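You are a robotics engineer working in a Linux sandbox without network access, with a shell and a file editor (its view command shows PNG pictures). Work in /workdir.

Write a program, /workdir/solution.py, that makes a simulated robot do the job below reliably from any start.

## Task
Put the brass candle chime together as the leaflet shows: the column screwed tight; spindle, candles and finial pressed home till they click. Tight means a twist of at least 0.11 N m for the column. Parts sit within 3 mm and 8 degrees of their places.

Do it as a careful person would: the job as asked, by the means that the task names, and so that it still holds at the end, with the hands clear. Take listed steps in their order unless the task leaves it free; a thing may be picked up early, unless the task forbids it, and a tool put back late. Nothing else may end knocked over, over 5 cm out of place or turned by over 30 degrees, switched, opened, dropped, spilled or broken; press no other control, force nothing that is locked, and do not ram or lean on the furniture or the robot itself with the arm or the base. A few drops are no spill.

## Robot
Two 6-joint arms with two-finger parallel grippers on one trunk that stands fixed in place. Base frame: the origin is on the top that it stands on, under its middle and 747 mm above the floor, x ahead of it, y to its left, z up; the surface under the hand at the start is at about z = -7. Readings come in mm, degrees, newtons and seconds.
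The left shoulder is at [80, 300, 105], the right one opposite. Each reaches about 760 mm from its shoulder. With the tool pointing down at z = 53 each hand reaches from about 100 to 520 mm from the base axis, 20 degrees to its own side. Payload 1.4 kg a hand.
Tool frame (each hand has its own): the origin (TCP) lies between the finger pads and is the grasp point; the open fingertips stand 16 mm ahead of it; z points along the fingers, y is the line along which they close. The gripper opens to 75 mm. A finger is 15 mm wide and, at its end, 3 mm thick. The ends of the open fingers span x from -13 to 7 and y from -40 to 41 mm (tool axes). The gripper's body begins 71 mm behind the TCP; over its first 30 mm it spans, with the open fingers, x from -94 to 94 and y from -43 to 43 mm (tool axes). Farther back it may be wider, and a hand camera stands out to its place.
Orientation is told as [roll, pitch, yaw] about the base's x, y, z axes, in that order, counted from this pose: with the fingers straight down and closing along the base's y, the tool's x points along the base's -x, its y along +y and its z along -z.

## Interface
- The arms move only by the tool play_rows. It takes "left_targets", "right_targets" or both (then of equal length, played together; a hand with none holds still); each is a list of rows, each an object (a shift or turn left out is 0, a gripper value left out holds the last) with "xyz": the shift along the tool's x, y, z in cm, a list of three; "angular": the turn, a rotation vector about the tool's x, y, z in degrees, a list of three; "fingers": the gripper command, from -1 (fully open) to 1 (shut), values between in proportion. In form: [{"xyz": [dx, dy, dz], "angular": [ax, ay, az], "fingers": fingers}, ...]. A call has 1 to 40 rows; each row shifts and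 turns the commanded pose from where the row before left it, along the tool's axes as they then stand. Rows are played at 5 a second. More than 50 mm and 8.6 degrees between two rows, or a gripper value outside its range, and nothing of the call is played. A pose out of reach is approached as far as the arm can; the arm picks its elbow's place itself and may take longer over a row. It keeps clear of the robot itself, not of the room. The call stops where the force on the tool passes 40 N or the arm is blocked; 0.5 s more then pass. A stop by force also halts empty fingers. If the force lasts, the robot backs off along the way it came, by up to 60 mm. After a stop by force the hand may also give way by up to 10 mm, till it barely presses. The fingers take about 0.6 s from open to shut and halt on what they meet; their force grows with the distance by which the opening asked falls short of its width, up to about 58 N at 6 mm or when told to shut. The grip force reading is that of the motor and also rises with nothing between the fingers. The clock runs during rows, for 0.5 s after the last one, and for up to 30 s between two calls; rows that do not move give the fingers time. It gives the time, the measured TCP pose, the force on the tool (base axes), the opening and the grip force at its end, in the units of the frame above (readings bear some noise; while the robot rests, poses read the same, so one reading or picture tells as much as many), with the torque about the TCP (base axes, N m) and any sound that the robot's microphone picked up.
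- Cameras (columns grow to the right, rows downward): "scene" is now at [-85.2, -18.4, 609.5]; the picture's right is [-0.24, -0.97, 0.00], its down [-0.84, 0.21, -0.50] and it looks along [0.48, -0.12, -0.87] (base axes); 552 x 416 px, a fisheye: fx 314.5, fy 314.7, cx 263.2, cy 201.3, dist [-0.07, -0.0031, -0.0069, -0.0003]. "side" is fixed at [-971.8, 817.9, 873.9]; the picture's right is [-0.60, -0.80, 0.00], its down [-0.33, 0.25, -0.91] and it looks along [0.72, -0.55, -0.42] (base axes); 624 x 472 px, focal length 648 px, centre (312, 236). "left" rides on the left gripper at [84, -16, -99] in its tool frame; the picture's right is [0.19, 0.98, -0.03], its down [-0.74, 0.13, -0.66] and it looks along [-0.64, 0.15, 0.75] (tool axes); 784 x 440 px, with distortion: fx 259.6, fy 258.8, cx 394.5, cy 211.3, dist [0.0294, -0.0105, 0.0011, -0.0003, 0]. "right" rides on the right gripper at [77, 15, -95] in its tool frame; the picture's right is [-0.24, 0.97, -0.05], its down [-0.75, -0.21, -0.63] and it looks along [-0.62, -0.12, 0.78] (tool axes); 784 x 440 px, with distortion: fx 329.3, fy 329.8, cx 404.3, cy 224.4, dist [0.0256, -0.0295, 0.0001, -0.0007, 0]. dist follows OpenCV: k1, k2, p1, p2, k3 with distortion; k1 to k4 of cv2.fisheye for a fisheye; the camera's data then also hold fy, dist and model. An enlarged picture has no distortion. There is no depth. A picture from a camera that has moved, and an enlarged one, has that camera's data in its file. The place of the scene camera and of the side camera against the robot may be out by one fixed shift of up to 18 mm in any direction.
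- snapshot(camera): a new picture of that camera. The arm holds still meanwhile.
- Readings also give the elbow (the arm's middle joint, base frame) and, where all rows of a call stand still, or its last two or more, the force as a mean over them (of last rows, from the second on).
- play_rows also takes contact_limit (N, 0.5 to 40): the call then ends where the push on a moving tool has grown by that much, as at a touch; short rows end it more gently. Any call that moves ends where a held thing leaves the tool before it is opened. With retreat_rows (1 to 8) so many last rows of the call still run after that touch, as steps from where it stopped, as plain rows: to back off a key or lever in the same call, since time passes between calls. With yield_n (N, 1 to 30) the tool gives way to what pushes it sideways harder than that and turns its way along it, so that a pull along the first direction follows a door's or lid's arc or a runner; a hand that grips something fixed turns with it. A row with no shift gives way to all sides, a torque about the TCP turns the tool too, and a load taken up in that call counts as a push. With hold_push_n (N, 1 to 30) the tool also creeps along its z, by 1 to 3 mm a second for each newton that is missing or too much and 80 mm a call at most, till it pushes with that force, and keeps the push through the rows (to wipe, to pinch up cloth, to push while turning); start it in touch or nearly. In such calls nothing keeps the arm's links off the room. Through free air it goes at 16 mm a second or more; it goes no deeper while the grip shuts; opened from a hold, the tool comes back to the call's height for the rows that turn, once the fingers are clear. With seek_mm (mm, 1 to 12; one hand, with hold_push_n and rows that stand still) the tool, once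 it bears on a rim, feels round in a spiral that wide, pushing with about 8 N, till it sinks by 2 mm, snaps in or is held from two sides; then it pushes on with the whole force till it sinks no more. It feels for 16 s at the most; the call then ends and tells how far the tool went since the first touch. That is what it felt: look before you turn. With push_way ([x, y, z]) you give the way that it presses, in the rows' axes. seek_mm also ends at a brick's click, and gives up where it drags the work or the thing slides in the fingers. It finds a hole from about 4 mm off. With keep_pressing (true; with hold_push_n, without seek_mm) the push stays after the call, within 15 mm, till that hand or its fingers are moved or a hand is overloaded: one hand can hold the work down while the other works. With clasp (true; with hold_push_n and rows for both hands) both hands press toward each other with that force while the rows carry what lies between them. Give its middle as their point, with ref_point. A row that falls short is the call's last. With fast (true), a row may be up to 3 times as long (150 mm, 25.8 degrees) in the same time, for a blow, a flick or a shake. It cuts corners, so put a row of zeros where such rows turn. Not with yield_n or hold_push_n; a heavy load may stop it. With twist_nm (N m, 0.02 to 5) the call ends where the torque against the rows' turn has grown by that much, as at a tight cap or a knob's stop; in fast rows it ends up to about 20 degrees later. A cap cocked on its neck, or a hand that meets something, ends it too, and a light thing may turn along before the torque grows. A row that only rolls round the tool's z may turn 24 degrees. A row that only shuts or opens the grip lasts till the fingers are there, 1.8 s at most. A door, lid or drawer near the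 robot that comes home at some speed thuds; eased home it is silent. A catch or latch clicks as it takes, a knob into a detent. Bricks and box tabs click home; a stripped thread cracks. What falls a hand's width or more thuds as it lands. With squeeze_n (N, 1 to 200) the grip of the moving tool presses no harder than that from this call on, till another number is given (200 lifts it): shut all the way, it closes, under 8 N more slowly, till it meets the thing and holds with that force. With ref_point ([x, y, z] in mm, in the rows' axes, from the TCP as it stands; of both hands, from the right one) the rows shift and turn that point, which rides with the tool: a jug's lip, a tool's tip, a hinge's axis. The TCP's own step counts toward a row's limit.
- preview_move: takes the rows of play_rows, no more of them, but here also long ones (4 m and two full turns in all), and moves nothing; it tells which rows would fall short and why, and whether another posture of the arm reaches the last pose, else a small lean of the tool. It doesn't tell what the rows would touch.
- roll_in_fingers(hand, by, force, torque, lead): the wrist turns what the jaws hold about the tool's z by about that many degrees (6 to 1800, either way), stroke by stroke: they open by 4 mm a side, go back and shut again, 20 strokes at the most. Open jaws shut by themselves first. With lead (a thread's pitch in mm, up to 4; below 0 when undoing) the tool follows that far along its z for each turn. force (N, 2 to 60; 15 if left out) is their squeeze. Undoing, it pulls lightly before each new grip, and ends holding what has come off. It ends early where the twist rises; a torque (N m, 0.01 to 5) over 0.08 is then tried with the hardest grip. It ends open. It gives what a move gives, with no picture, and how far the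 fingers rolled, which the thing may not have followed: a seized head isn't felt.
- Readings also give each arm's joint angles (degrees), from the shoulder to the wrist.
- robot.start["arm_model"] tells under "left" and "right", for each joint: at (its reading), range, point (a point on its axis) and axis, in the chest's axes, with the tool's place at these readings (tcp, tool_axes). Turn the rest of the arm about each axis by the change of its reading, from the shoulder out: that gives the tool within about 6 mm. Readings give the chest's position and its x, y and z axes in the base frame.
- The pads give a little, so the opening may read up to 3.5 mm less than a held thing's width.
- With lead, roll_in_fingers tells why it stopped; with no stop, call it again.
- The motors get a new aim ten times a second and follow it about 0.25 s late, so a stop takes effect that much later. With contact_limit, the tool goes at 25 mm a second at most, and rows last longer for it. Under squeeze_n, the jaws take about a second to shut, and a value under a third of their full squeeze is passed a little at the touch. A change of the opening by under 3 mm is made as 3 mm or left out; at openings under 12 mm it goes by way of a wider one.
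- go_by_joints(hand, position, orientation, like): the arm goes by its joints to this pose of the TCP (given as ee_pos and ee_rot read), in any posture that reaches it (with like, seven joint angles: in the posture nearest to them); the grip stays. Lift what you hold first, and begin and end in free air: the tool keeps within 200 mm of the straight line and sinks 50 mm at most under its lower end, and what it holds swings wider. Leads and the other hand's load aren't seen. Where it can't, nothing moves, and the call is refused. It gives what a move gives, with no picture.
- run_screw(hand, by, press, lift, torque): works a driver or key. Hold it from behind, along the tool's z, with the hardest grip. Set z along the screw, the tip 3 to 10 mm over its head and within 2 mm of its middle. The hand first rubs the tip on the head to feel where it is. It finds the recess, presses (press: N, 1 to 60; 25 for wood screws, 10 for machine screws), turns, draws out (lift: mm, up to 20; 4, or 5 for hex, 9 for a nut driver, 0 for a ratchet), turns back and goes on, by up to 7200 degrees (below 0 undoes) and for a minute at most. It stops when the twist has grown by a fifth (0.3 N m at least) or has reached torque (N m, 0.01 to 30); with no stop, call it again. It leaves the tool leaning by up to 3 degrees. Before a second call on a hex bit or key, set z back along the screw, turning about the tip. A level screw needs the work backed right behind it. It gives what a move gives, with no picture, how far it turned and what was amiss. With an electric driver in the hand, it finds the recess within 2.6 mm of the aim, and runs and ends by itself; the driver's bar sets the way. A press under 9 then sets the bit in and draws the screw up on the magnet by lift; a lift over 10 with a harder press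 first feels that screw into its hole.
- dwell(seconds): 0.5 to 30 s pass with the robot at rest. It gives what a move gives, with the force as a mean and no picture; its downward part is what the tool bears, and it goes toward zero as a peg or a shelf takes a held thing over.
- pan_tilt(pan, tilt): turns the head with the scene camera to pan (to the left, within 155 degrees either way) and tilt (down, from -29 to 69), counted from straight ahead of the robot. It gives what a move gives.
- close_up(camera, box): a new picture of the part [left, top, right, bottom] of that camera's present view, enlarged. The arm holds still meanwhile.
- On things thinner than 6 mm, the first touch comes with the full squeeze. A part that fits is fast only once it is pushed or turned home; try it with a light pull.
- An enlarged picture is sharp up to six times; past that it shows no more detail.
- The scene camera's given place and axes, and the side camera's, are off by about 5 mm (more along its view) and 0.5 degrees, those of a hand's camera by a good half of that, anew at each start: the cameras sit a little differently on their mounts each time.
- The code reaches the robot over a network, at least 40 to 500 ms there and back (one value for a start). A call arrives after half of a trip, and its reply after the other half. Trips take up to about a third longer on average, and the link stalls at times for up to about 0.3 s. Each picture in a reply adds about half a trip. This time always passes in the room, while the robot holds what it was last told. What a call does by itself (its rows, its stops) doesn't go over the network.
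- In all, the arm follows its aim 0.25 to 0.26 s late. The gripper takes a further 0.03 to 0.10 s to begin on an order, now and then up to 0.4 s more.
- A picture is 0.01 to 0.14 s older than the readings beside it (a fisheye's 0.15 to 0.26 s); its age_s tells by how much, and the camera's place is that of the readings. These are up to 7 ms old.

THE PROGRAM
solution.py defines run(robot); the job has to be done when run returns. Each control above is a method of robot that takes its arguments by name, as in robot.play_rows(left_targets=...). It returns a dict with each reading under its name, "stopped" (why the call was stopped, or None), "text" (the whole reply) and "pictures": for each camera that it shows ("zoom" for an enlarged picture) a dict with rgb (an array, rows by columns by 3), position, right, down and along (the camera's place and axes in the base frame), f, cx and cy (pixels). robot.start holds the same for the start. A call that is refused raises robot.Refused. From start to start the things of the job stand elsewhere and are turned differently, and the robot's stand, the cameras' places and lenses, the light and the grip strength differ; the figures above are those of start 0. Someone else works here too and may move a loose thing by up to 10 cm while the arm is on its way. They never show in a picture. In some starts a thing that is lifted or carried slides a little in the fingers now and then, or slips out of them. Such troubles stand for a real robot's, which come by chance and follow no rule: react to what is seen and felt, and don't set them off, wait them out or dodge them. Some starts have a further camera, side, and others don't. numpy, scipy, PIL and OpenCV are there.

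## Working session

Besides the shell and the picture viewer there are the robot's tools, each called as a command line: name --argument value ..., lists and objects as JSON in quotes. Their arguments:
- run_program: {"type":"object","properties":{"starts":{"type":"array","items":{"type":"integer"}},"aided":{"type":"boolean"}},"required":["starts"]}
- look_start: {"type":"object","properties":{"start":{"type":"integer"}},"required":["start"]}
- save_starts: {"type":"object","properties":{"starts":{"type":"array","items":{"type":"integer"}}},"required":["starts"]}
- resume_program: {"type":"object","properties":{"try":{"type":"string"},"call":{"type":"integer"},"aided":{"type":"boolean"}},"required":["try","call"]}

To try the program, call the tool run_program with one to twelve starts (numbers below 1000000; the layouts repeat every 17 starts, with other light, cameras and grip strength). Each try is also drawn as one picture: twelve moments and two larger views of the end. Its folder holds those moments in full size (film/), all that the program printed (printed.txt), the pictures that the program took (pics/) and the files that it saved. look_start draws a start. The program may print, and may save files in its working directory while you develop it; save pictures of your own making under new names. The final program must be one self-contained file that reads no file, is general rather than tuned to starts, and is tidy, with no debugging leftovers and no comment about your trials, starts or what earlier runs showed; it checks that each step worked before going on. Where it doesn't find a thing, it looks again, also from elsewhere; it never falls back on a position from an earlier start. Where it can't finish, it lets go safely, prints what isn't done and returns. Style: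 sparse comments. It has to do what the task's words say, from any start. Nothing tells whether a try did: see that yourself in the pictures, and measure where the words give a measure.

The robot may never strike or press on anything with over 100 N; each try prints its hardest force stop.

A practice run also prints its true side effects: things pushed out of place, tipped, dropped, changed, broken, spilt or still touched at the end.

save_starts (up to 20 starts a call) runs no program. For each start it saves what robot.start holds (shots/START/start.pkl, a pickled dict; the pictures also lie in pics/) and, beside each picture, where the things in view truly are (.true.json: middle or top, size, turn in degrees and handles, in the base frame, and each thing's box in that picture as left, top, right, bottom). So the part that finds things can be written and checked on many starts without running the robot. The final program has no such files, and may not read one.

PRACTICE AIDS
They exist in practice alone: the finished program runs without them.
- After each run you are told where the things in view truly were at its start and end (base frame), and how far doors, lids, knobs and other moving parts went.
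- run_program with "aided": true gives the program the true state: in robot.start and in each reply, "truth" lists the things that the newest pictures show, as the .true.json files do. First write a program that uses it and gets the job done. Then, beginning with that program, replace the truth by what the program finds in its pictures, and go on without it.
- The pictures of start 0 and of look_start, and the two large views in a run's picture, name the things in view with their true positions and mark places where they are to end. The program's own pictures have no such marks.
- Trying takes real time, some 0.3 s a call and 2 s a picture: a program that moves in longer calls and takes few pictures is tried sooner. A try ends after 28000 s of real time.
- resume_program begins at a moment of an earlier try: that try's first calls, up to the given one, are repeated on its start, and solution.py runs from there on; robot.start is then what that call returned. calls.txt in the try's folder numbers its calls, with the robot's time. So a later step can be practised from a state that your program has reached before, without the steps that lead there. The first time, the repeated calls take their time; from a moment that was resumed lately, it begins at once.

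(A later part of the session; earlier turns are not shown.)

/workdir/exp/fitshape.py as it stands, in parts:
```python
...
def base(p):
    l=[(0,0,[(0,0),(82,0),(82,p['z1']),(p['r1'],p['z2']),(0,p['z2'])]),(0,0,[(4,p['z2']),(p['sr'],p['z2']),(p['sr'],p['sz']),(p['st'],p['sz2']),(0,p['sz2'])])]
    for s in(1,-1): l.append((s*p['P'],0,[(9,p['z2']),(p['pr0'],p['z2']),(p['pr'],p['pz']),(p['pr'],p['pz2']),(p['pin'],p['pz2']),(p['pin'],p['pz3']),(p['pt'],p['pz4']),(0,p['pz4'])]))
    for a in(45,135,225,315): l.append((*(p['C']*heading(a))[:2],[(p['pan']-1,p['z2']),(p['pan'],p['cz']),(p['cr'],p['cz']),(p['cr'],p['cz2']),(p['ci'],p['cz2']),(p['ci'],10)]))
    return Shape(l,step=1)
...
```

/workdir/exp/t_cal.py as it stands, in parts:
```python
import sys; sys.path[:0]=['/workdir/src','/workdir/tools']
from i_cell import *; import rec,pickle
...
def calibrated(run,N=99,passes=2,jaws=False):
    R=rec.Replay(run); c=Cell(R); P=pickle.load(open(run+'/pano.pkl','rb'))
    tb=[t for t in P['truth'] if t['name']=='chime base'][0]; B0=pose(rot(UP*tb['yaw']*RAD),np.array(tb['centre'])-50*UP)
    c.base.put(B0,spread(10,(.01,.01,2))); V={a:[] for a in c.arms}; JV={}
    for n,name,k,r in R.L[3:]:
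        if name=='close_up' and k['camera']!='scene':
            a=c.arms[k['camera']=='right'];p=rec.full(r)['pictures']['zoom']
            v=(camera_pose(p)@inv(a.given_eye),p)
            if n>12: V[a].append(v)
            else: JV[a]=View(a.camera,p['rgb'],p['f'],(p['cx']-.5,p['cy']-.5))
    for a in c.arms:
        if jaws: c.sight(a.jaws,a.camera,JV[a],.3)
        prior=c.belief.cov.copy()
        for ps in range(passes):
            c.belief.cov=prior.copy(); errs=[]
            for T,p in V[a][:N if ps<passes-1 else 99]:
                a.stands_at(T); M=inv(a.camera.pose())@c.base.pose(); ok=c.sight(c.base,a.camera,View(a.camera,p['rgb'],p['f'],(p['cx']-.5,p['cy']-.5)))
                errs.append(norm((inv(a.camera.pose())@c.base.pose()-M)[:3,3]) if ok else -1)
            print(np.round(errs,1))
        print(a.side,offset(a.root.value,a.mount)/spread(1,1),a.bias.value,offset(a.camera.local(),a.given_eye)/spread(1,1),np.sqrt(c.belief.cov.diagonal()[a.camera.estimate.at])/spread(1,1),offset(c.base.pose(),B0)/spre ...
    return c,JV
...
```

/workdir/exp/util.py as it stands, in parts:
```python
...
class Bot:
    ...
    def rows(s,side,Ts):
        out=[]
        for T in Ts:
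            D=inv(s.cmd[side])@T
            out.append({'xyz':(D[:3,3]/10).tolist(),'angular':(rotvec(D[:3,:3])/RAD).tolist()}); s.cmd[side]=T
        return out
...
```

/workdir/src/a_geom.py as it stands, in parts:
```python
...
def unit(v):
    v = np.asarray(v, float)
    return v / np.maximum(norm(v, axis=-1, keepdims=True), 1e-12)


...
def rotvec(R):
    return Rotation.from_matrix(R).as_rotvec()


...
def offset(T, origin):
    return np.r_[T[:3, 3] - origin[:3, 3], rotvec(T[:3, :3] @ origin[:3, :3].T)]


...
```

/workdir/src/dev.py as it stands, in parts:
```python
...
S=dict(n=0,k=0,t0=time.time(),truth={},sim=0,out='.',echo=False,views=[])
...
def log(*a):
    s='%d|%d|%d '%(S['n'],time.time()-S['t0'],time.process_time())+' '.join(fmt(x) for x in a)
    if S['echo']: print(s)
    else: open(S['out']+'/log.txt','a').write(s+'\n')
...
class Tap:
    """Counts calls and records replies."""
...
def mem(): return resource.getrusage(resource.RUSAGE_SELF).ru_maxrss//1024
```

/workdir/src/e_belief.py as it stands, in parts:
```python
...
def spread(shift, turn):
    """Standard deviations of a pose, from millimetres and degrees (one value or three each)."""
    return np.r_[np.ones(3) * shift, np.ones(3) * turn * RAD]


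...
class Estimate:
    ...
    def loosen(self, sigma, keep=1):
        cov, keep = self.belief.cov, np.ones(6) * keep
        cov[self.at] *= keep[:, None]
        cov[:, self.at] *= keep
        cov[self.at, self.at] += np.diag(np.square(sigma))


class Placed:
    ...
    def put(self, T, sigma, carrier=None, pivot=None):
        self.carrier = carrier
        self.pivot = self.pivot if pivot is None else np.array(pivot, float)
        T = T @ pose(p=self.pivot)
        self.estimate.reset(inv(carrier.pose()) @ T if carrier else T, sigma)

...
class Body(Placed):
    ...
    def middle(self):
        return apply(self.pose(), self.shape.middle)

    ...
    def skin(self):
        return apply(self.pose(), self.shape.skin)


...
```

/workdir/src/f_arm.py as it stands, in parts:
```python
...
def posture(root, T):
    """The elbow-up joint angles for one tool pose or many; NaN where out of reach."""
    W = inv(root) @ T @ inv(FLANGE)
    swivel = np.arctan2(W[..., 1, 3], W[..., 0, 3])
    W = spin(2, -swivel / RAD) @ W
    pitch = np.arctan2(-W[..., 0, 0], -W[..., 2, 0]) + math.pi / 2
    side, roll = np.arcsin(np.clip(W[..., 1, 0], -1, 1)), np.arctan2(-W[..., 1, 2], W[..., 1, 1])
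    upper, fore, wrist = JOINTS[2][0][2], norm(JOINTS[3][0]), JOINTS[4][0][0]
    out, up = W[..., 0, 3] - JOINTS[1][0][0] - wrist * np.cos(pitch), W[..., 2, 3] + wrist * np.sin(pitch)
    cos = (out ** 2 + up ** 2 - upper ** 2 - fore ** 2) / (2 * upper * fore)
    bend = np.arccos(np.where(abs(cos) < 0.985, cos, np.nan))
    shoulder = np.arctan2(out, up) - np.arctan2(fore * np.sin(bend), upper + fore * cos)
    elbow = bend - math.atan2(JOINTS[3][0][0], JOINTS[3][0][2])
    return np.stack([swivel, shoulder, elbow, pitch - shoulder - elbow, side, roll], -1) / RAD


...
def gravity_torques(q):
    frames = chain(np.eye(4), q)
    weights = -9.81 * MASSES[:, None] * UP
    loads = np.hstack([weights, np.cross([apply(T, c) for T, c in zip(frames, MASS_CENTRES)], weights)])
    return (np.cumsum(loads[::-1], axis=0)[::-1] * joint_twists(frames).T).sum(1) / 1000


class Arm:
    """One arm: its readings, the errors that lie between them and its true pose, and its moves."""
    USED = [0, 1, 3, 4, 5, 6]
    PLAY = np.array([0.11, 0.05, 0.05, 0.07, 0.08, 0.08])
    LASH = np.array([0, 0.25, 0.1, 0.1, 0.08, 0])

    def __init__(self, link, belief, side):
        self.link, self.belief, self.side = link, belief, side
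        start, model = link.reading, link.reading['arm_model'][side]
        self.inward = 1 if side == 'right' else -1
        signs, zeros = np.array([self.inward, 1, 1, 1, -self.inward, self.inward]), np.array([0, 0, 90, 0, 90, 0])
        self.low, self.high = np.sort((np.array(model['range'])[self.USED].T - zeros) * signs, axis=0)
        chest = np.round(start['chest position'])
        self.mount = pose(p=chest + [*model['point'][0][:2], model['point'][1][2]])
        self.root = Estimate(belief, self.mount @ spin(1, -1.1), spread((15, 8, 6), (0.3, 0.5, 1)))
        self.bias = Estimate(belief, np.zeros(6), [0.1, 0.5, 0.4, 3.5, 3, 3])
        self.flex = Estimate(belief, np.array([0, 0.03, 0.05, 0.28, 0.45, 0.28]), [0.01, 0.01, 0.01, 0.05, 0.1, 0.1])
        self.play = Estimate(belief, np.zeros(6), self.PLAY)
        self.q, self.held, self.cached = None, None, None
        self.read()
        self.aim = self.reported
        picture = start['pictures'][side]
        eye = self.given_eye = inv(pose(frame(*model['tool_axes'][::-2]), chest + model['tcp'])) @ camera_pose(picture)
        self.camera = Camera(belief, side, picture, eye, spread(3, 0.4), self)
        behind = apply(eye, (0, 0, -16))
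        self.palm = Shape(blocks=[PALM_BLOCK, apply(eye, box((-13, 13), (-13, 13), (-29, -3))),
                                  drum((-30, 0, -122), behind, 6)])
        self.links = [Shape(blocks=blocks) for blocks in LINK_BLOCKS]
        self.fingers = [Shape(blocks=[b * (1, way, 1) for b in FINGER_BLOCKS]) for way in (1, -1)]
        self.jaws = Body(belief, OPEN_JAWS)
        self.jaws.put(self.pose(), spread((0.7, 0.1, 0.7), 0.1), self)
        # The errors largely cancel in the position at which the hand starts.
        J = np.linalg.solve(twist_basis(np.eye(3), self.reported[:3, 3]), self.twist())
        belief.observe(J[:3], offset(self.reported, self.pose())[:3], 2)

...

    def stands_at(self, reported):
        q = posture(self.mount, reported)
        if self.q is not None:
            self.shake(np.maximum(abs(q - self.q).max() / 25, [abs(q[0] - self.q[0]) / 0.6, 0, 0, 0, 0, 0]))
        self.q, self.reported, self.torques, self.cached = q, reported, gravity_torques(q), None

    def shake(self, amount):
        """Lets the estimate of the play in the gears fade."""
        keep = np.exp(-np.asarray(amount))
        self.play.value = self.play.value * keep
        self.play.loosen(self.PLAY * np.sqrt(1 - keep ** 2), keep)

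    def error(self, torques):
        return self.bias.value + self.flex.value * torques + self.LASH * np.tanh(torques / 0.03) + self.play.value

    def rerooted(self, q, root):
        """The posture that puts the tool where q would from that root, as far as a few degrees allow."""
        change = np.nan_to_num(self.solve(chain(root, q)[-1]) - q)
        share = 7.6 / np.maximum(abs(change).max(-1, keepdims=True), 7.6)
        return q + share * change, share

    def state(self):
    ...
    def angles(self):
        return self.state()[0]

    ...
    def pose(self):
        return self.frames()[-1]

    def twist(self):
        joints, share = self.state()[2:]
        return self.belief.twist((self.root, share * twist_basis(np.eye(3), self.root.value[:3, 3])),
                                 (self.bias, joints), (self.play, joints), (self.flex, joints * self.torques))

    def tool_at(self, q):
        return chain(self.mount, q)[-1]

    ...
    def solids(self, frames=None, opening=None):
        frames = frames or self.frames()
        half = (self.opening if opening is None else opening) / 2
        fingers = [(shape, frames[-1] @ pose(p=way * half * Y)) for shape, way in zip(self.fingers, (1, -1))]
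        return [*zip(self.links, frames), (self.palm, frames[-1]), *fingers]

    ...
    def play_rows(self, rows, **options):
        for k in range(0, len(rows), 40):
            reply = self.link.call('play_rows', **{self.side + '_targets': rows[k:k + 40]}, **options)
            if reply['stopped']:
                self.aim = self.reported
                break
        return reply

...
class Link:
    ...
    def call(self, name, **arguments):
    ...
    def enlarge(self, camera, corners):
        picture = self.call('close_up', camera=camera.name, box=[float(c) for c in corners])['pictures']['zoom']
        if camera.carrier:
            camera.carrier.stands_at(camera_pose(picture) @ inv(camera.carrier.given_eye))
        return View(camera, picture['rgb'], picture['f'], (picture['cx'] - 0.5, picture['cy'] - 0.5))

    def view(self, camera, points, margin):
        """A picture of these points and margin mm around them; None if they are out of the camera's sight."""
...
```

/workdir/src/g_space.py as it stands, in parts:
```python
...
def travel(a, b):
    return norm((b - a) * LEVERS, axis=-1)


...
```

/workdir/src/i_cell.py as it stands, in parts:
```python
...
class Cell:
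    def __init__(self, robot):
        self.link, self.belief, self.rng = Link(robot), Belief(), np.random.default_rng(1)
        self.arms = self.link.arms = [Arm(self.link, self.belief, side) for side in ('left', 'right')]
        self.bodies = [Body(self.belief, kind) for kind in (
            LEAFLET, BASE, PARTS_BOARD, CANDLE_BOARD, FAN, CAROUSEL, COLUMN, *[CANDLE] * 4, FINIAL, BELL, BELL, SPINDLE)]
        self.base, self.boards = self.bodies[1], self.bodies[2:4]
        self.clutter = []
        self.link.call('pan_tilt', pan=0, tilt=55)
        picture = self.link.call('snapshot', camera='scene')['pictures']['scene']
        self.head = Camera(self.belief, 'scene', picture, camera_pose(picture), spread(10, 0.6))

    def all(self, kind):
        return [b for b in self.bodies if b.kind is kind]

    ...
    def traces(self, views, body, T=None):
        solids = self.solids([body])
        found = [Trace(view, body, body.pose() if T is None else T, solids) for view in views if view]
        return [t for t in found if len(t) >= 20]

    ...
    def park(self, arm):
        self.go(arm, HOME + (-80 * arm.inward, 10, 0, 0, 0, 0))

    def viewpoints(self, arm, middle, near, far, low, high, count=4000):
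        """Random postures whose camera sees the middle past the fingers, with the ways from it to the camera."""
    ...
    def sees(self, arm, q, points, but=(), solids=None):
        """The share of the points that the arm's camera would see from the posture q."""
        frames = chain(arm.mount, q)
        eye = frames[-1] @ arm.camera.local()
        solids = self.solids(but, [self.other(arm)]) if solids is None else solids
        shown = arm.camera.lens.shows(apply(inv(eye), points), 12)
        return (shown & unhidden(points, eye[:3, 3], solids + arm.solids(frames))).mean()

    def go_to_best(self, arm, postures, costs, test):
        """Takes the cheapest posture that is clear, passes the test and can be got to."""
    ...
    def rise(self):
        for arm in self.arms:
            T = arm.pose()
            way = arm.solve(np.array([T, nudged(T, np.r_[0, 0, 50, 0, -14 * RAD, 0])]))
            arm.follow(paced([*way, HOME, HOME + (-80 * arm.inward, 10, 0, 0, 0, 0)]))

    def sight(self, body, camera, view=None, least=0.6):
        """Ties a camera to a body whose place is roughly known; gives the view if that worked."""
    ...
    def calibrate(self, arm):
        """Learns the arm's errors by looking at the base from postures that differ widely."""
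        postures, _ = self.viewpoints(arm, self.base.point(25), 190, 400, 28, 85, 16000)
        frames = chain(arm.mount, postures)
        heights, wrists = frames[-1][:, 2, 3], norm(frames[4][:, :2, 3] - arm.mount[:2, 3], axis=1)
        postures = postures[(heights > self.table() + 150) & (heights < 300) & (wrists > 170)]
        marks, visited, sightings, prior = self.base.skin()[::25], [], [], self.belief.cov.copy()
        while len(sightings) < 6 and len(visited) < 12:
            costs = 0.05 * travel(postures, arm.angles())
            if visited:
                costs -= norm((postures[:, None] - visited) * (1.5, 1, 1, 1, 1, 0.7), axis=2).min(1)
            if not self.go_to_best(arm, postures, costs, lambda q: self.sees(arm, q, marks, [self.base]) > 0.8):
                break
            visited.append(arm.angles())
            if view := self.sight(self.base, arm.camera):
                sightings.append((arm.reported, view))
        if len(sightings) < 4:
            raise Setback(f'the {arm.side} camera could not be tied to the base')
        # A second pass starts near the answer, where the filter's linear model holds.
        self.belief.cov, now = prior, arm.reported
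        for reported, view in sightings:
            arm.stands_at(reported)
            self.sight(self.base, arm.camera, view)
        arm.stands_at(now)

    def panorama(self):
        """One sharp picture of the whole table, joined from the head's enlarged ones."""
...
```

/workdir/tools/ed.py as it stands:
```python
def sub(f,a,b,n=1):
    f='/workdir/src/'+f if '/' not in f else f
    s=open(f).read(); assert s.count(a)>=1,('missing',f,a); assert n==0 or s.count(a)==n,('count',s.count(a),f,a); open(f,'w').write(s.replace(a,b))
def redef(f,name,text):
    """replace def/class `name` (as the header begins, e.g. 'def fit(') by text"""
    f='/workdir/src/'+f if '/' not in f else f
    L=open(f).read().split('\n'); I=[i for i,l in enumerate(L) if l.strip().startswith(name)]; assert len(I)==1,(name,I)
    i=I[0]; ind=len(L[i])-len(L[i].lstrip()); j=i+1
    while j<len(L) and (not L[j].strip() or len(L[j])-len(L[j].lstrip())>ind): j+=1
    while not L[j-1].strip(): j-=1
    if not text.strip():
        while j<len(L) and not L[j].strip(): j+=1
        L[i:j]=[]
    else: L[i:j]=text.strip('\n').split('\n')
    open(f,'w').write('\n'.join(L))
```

View /workdir/v/m.png

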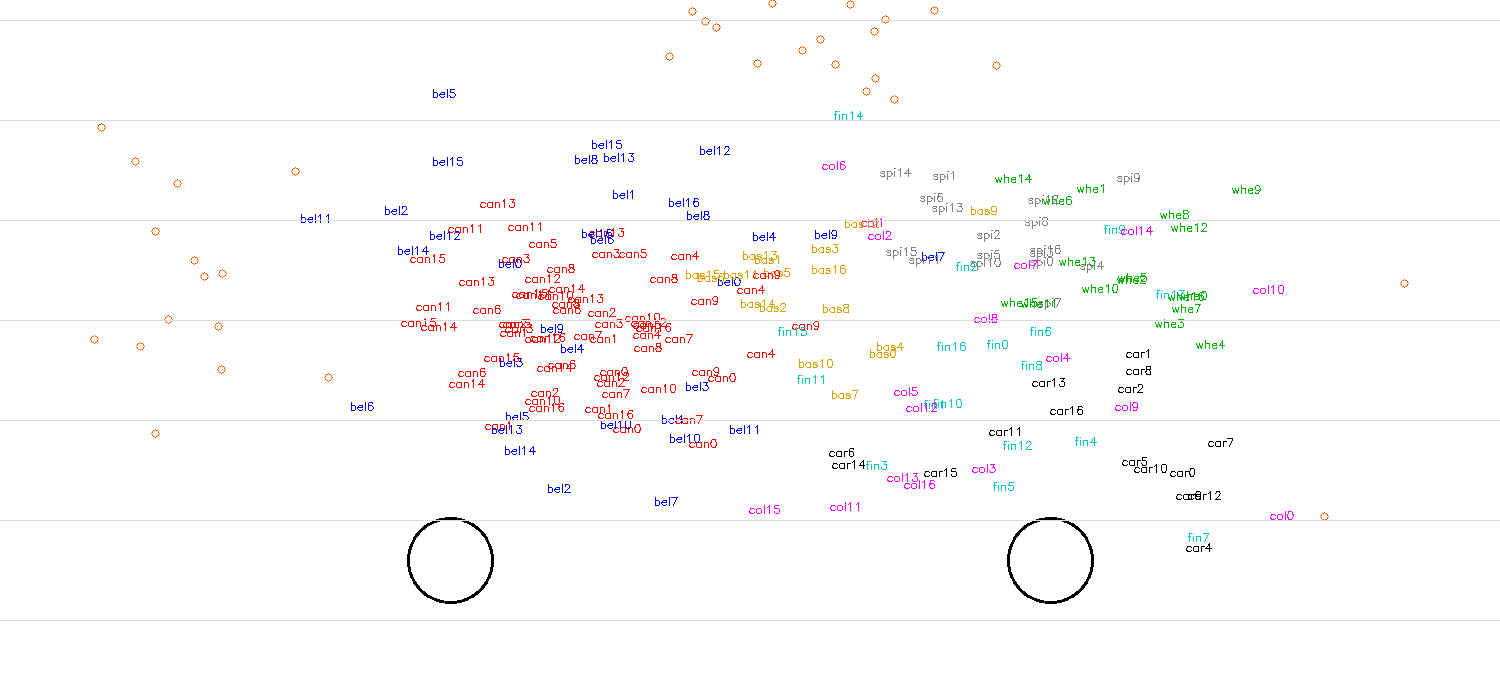

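```bash
cd /workdir && cat > /tmp/e.py <<'E'
import sys; sys.path.insert(0,'/workdir/tools')
from ed import *
f='f_arm.py'
sub(f,"        joints, share = self.state()[2:]\n","        joints = self.state()[2]\n")
sub(f,"(self.root, share * twist_basis","(self.root, twist_basis")
redef(f,'def stands_at(','''
    def stands_at(self, reported):
        before, q = self.q, posture(self.mount, reported)
        self.q, self.reported, self.torques, self.cached = q, reported, gravity_torques(q), None
        if before is not None:
            self.shake(np.maximum(abs(q - before).max() / 25, [abs(q[0] - before[0]) / 0.6, 0, 0, 0, 0, 0]))
''')
redef(f,'def shake(','''
    def shake(self, amount):
        """Lets the estimate of the play in the gears fade. Cramped postures are modelled less well."""
        keep, cramped = np.exp(-np.asarray(amount)), 1 - self.state()[3]
        self.play.value = self.play.value * keep
        self.play.loosen(self.PLAY * (1 + 12 * cramped) * np.sqrt(1 - keep ** 2), keep)
''')
sub(f,"PLAY = np.array([0.11, 0.05, 0.05, 0.07, 0.08, 0.08])","PLAY = np.array([0.12, 0.06, 0.06, 0.1, 0.1, 0.1])")
sub(f,"abs(cos) < 0.985, cos, np.nan))","abs(cos) < 1, cos, np.nan))")
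sub(f,"        chest = np.round","        self.low[2] = max(self.low[2], -62)\n        chest = np.round")
sub('i_cell.py',"""            if view := self.sight(self.base, arm.camera):
                sightings.append((arm.reported, view))
""","""            for body in [self.base] if sightings else [arm.jaws, self.base]:
                if view := self.sight(body, arm.camera):
                    sightings.append((arm.reported, body, view))
""")
sub('i_cell.py',"while len(sightings) < 6 and","while len(sightings) < 7 and")
sub('i_cell.py',"if len(sightings) < 4:","if len(sightings) < 5:")
sub('i_cell.py',"for reported, view in sightings:","for reported, body, view in sightings:")
sub('i_cell.py',"self.sight(self.base, arm.camera, view)","self.sight(body, arm.camera, view)")
sub('i_cell.py',"        solids = self.solids([body])\n","        solids = [] if body.kind is OPEN_JAWS else self.solids([body])\n")
E
python3 /tmp/e.py; python3 exp/t_cal.py runs/009_start17
cat > solution.py <<'E'
import sys,pickle,json,glob,os; sys.path.insert(0,'/workdir/src')
from i_cell import *
def run(robot):
    n=int(os.getcwd().split('start')[-1])
    c=Cell(dev.Tap(robot)); head0=c.head.pose(); c.rise(); v=c.panorama()
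    cv2.imwrite('pano.png',v.rgb[...,::-1]); pano=v
    truth=c.link.call('snapshot',camera='scene')['truth']
    truth+=[t for t in robot.start['truth'] if not any(u['name']==t['name'] and norm(np.subtract(u['centre'],t['centre']))<5 for u in truth)]
    left=list(truth)
    for b in c.bodies:
        t=[t for t in left if t['name'].endswith(b.kind.name)]
        if not t: continue
        t=t[0]; left.remove(t)
        R=rot(UP*(t['yaw']+90*(b.kind is LEAFLET))*RAD)
        p=np.array(t['centre'])-R@b.shape.middle
        if b.kind is LEAFLET: p=p-R@[29,0,0]
        if b in c.boards: p[2]=t['foot_top_z'][0]
        b.put(pose(R,p),spread(10,(0.01,0.01,2))); b.known=True
    c.sight(c.base,c.head); out=[]
    def keep(v,tag):
        if v: cv2.imwrite(f'v{len(out)}.png',v.rgb[...,::-1]); out.append(dict(tag=tag,f=v.f,centre=v.centre,T=v.camera.pose(),cam=v.camera.name,base=c.base.pose(),q=[a.angles() for a in c.arms],truth=dev.S['truth']))
    q0=[a.reported for a in c.arms]
    for a in c.arms:
        c.calibrate(a)
        dev.log(a.side,'root',offset(a.root.value,a.mount)/spread(1,1),'bias',a.bias.value,'flex',a.flex.value)
        for m in [(130,-440*a.inward,0),(300,-300*a.inward,0)]:
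            Q,_=c.viewpoints(a,np.array(m),300,400,60,90); pts=m+ring(60,30,8)
            if c.go_to_best(a,Q,travel(Q,a.angles()),lambda q:c.sees(a,q,pts,c.bodies)>.8): keep(c.link.enlarge(a.camera,[0,0,783,439]),'wide')
        for b in [b for b in c.bodies if b.known and b.kind in ((BELL,) if a.inward<0 else (CAROUSEL,SPINDLE))]+c.all(CANDLE)[:a.inward<0]:
            last=0*X
            for k in range(2):
                Q,W=c.viewpoints(a,b.middle(),170,240,22,50)
                cost=travel(Q,a.angles())+1500*abs(unit(W)@last)+1000*unit(W)[:,2]
                if c.go_to_best(a,Q,cost,lambda q:c.sees(a,q,b.skin()[::8],[b])>.95):
                    keep(c.link.view(a.camera,b.skin(),8+25*(b.kind is CAROUSEL)),b.kind.name); last=unit(a.camera.pose()[:3,3]-b.middle())
        c.park(a)
        q=a.q.copy(); rows=[]; aim=a.aim
        for d in np.arange(80,97,1.):
            q[3]=d; T=a.tool_at(q); s=inv(aim)@T; aim=T; rows.append({'xyz':(s[:3,3]/10).tolist(),'angular':(rotvec(s[:3,:3])/RAD).tolist()})
        q[3]=88; dev.log('true at 88',a.rerooted(q,a.root.value)[0]+a.error(gravity_torques(q)))
        dev.log(c.link.call('preview_move',**{a.side+'_targets':rows})['text'])
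    for a,T in zip(c.arms,q0): a.stands_at(T)
    dev.log('base',c.base.pose()[:3,3]+50*UP-[t for t in truth if t['name']=='chime base'][0]['centre'],'head',offset(c.head.pose(),head0)/spread(1,1),dev.mem())
    pickle.dump(dict(f=pano.f,centre=pano.centre,head0=head0,head=c.head.pose(),base=c.base.pose(),truth=truth,views=out,q=[a.angles() for a in c.arms]),open('pano.pkl','wb'))
E
```

```text
[21.7  2.1  2.5  1.8  0.8  1.2]
[1.2 1.4 1.7 1.5 1.  1.  1.1 1.5 1.1 1.2 0.8 1.6 1.1 0.8]
left [-12.08  -2.98   2.46   0.04  -0.86  -0.35] [-0.    0.15 -0.08 -3.32  2.26 -1.77] [-1.78  1.01  4.2  -0.09  0.2  -0.21] [0.2  0.28 0.36 0.04 0.04 0.14] [ 0.65 -1.11  0.89 -0.   -0.    0.19]
[-1.  27.5  5.6  2.1  3.7  0.1]
[ 2.8  6.1  2.6  9.9  8.8  3.8 10.4  2.8  5.   4.3  8.3  7.1  6.7  1.4  3.2  4.3  6.1  4.   1.4  1.2  1.5  0.8  1.1  1.2  1.3  0.8  1.3  1.5  6.   6.5  7.5  1.1  1.5  0.7  1.5  6.7]
right [24.28  0.78 -6.35 -0.27 -1.48 -0.83] [-0.   -0.13  0.1   5.19  1.86 -2.14] [-1.98  2.61  3.01  0.01 -0.17 -0.33] [0.13 0.26 0.27 0.03 0.03 0.13] [ 0.64 -0.83 -0.13  0.    0.    0.2 ]
```

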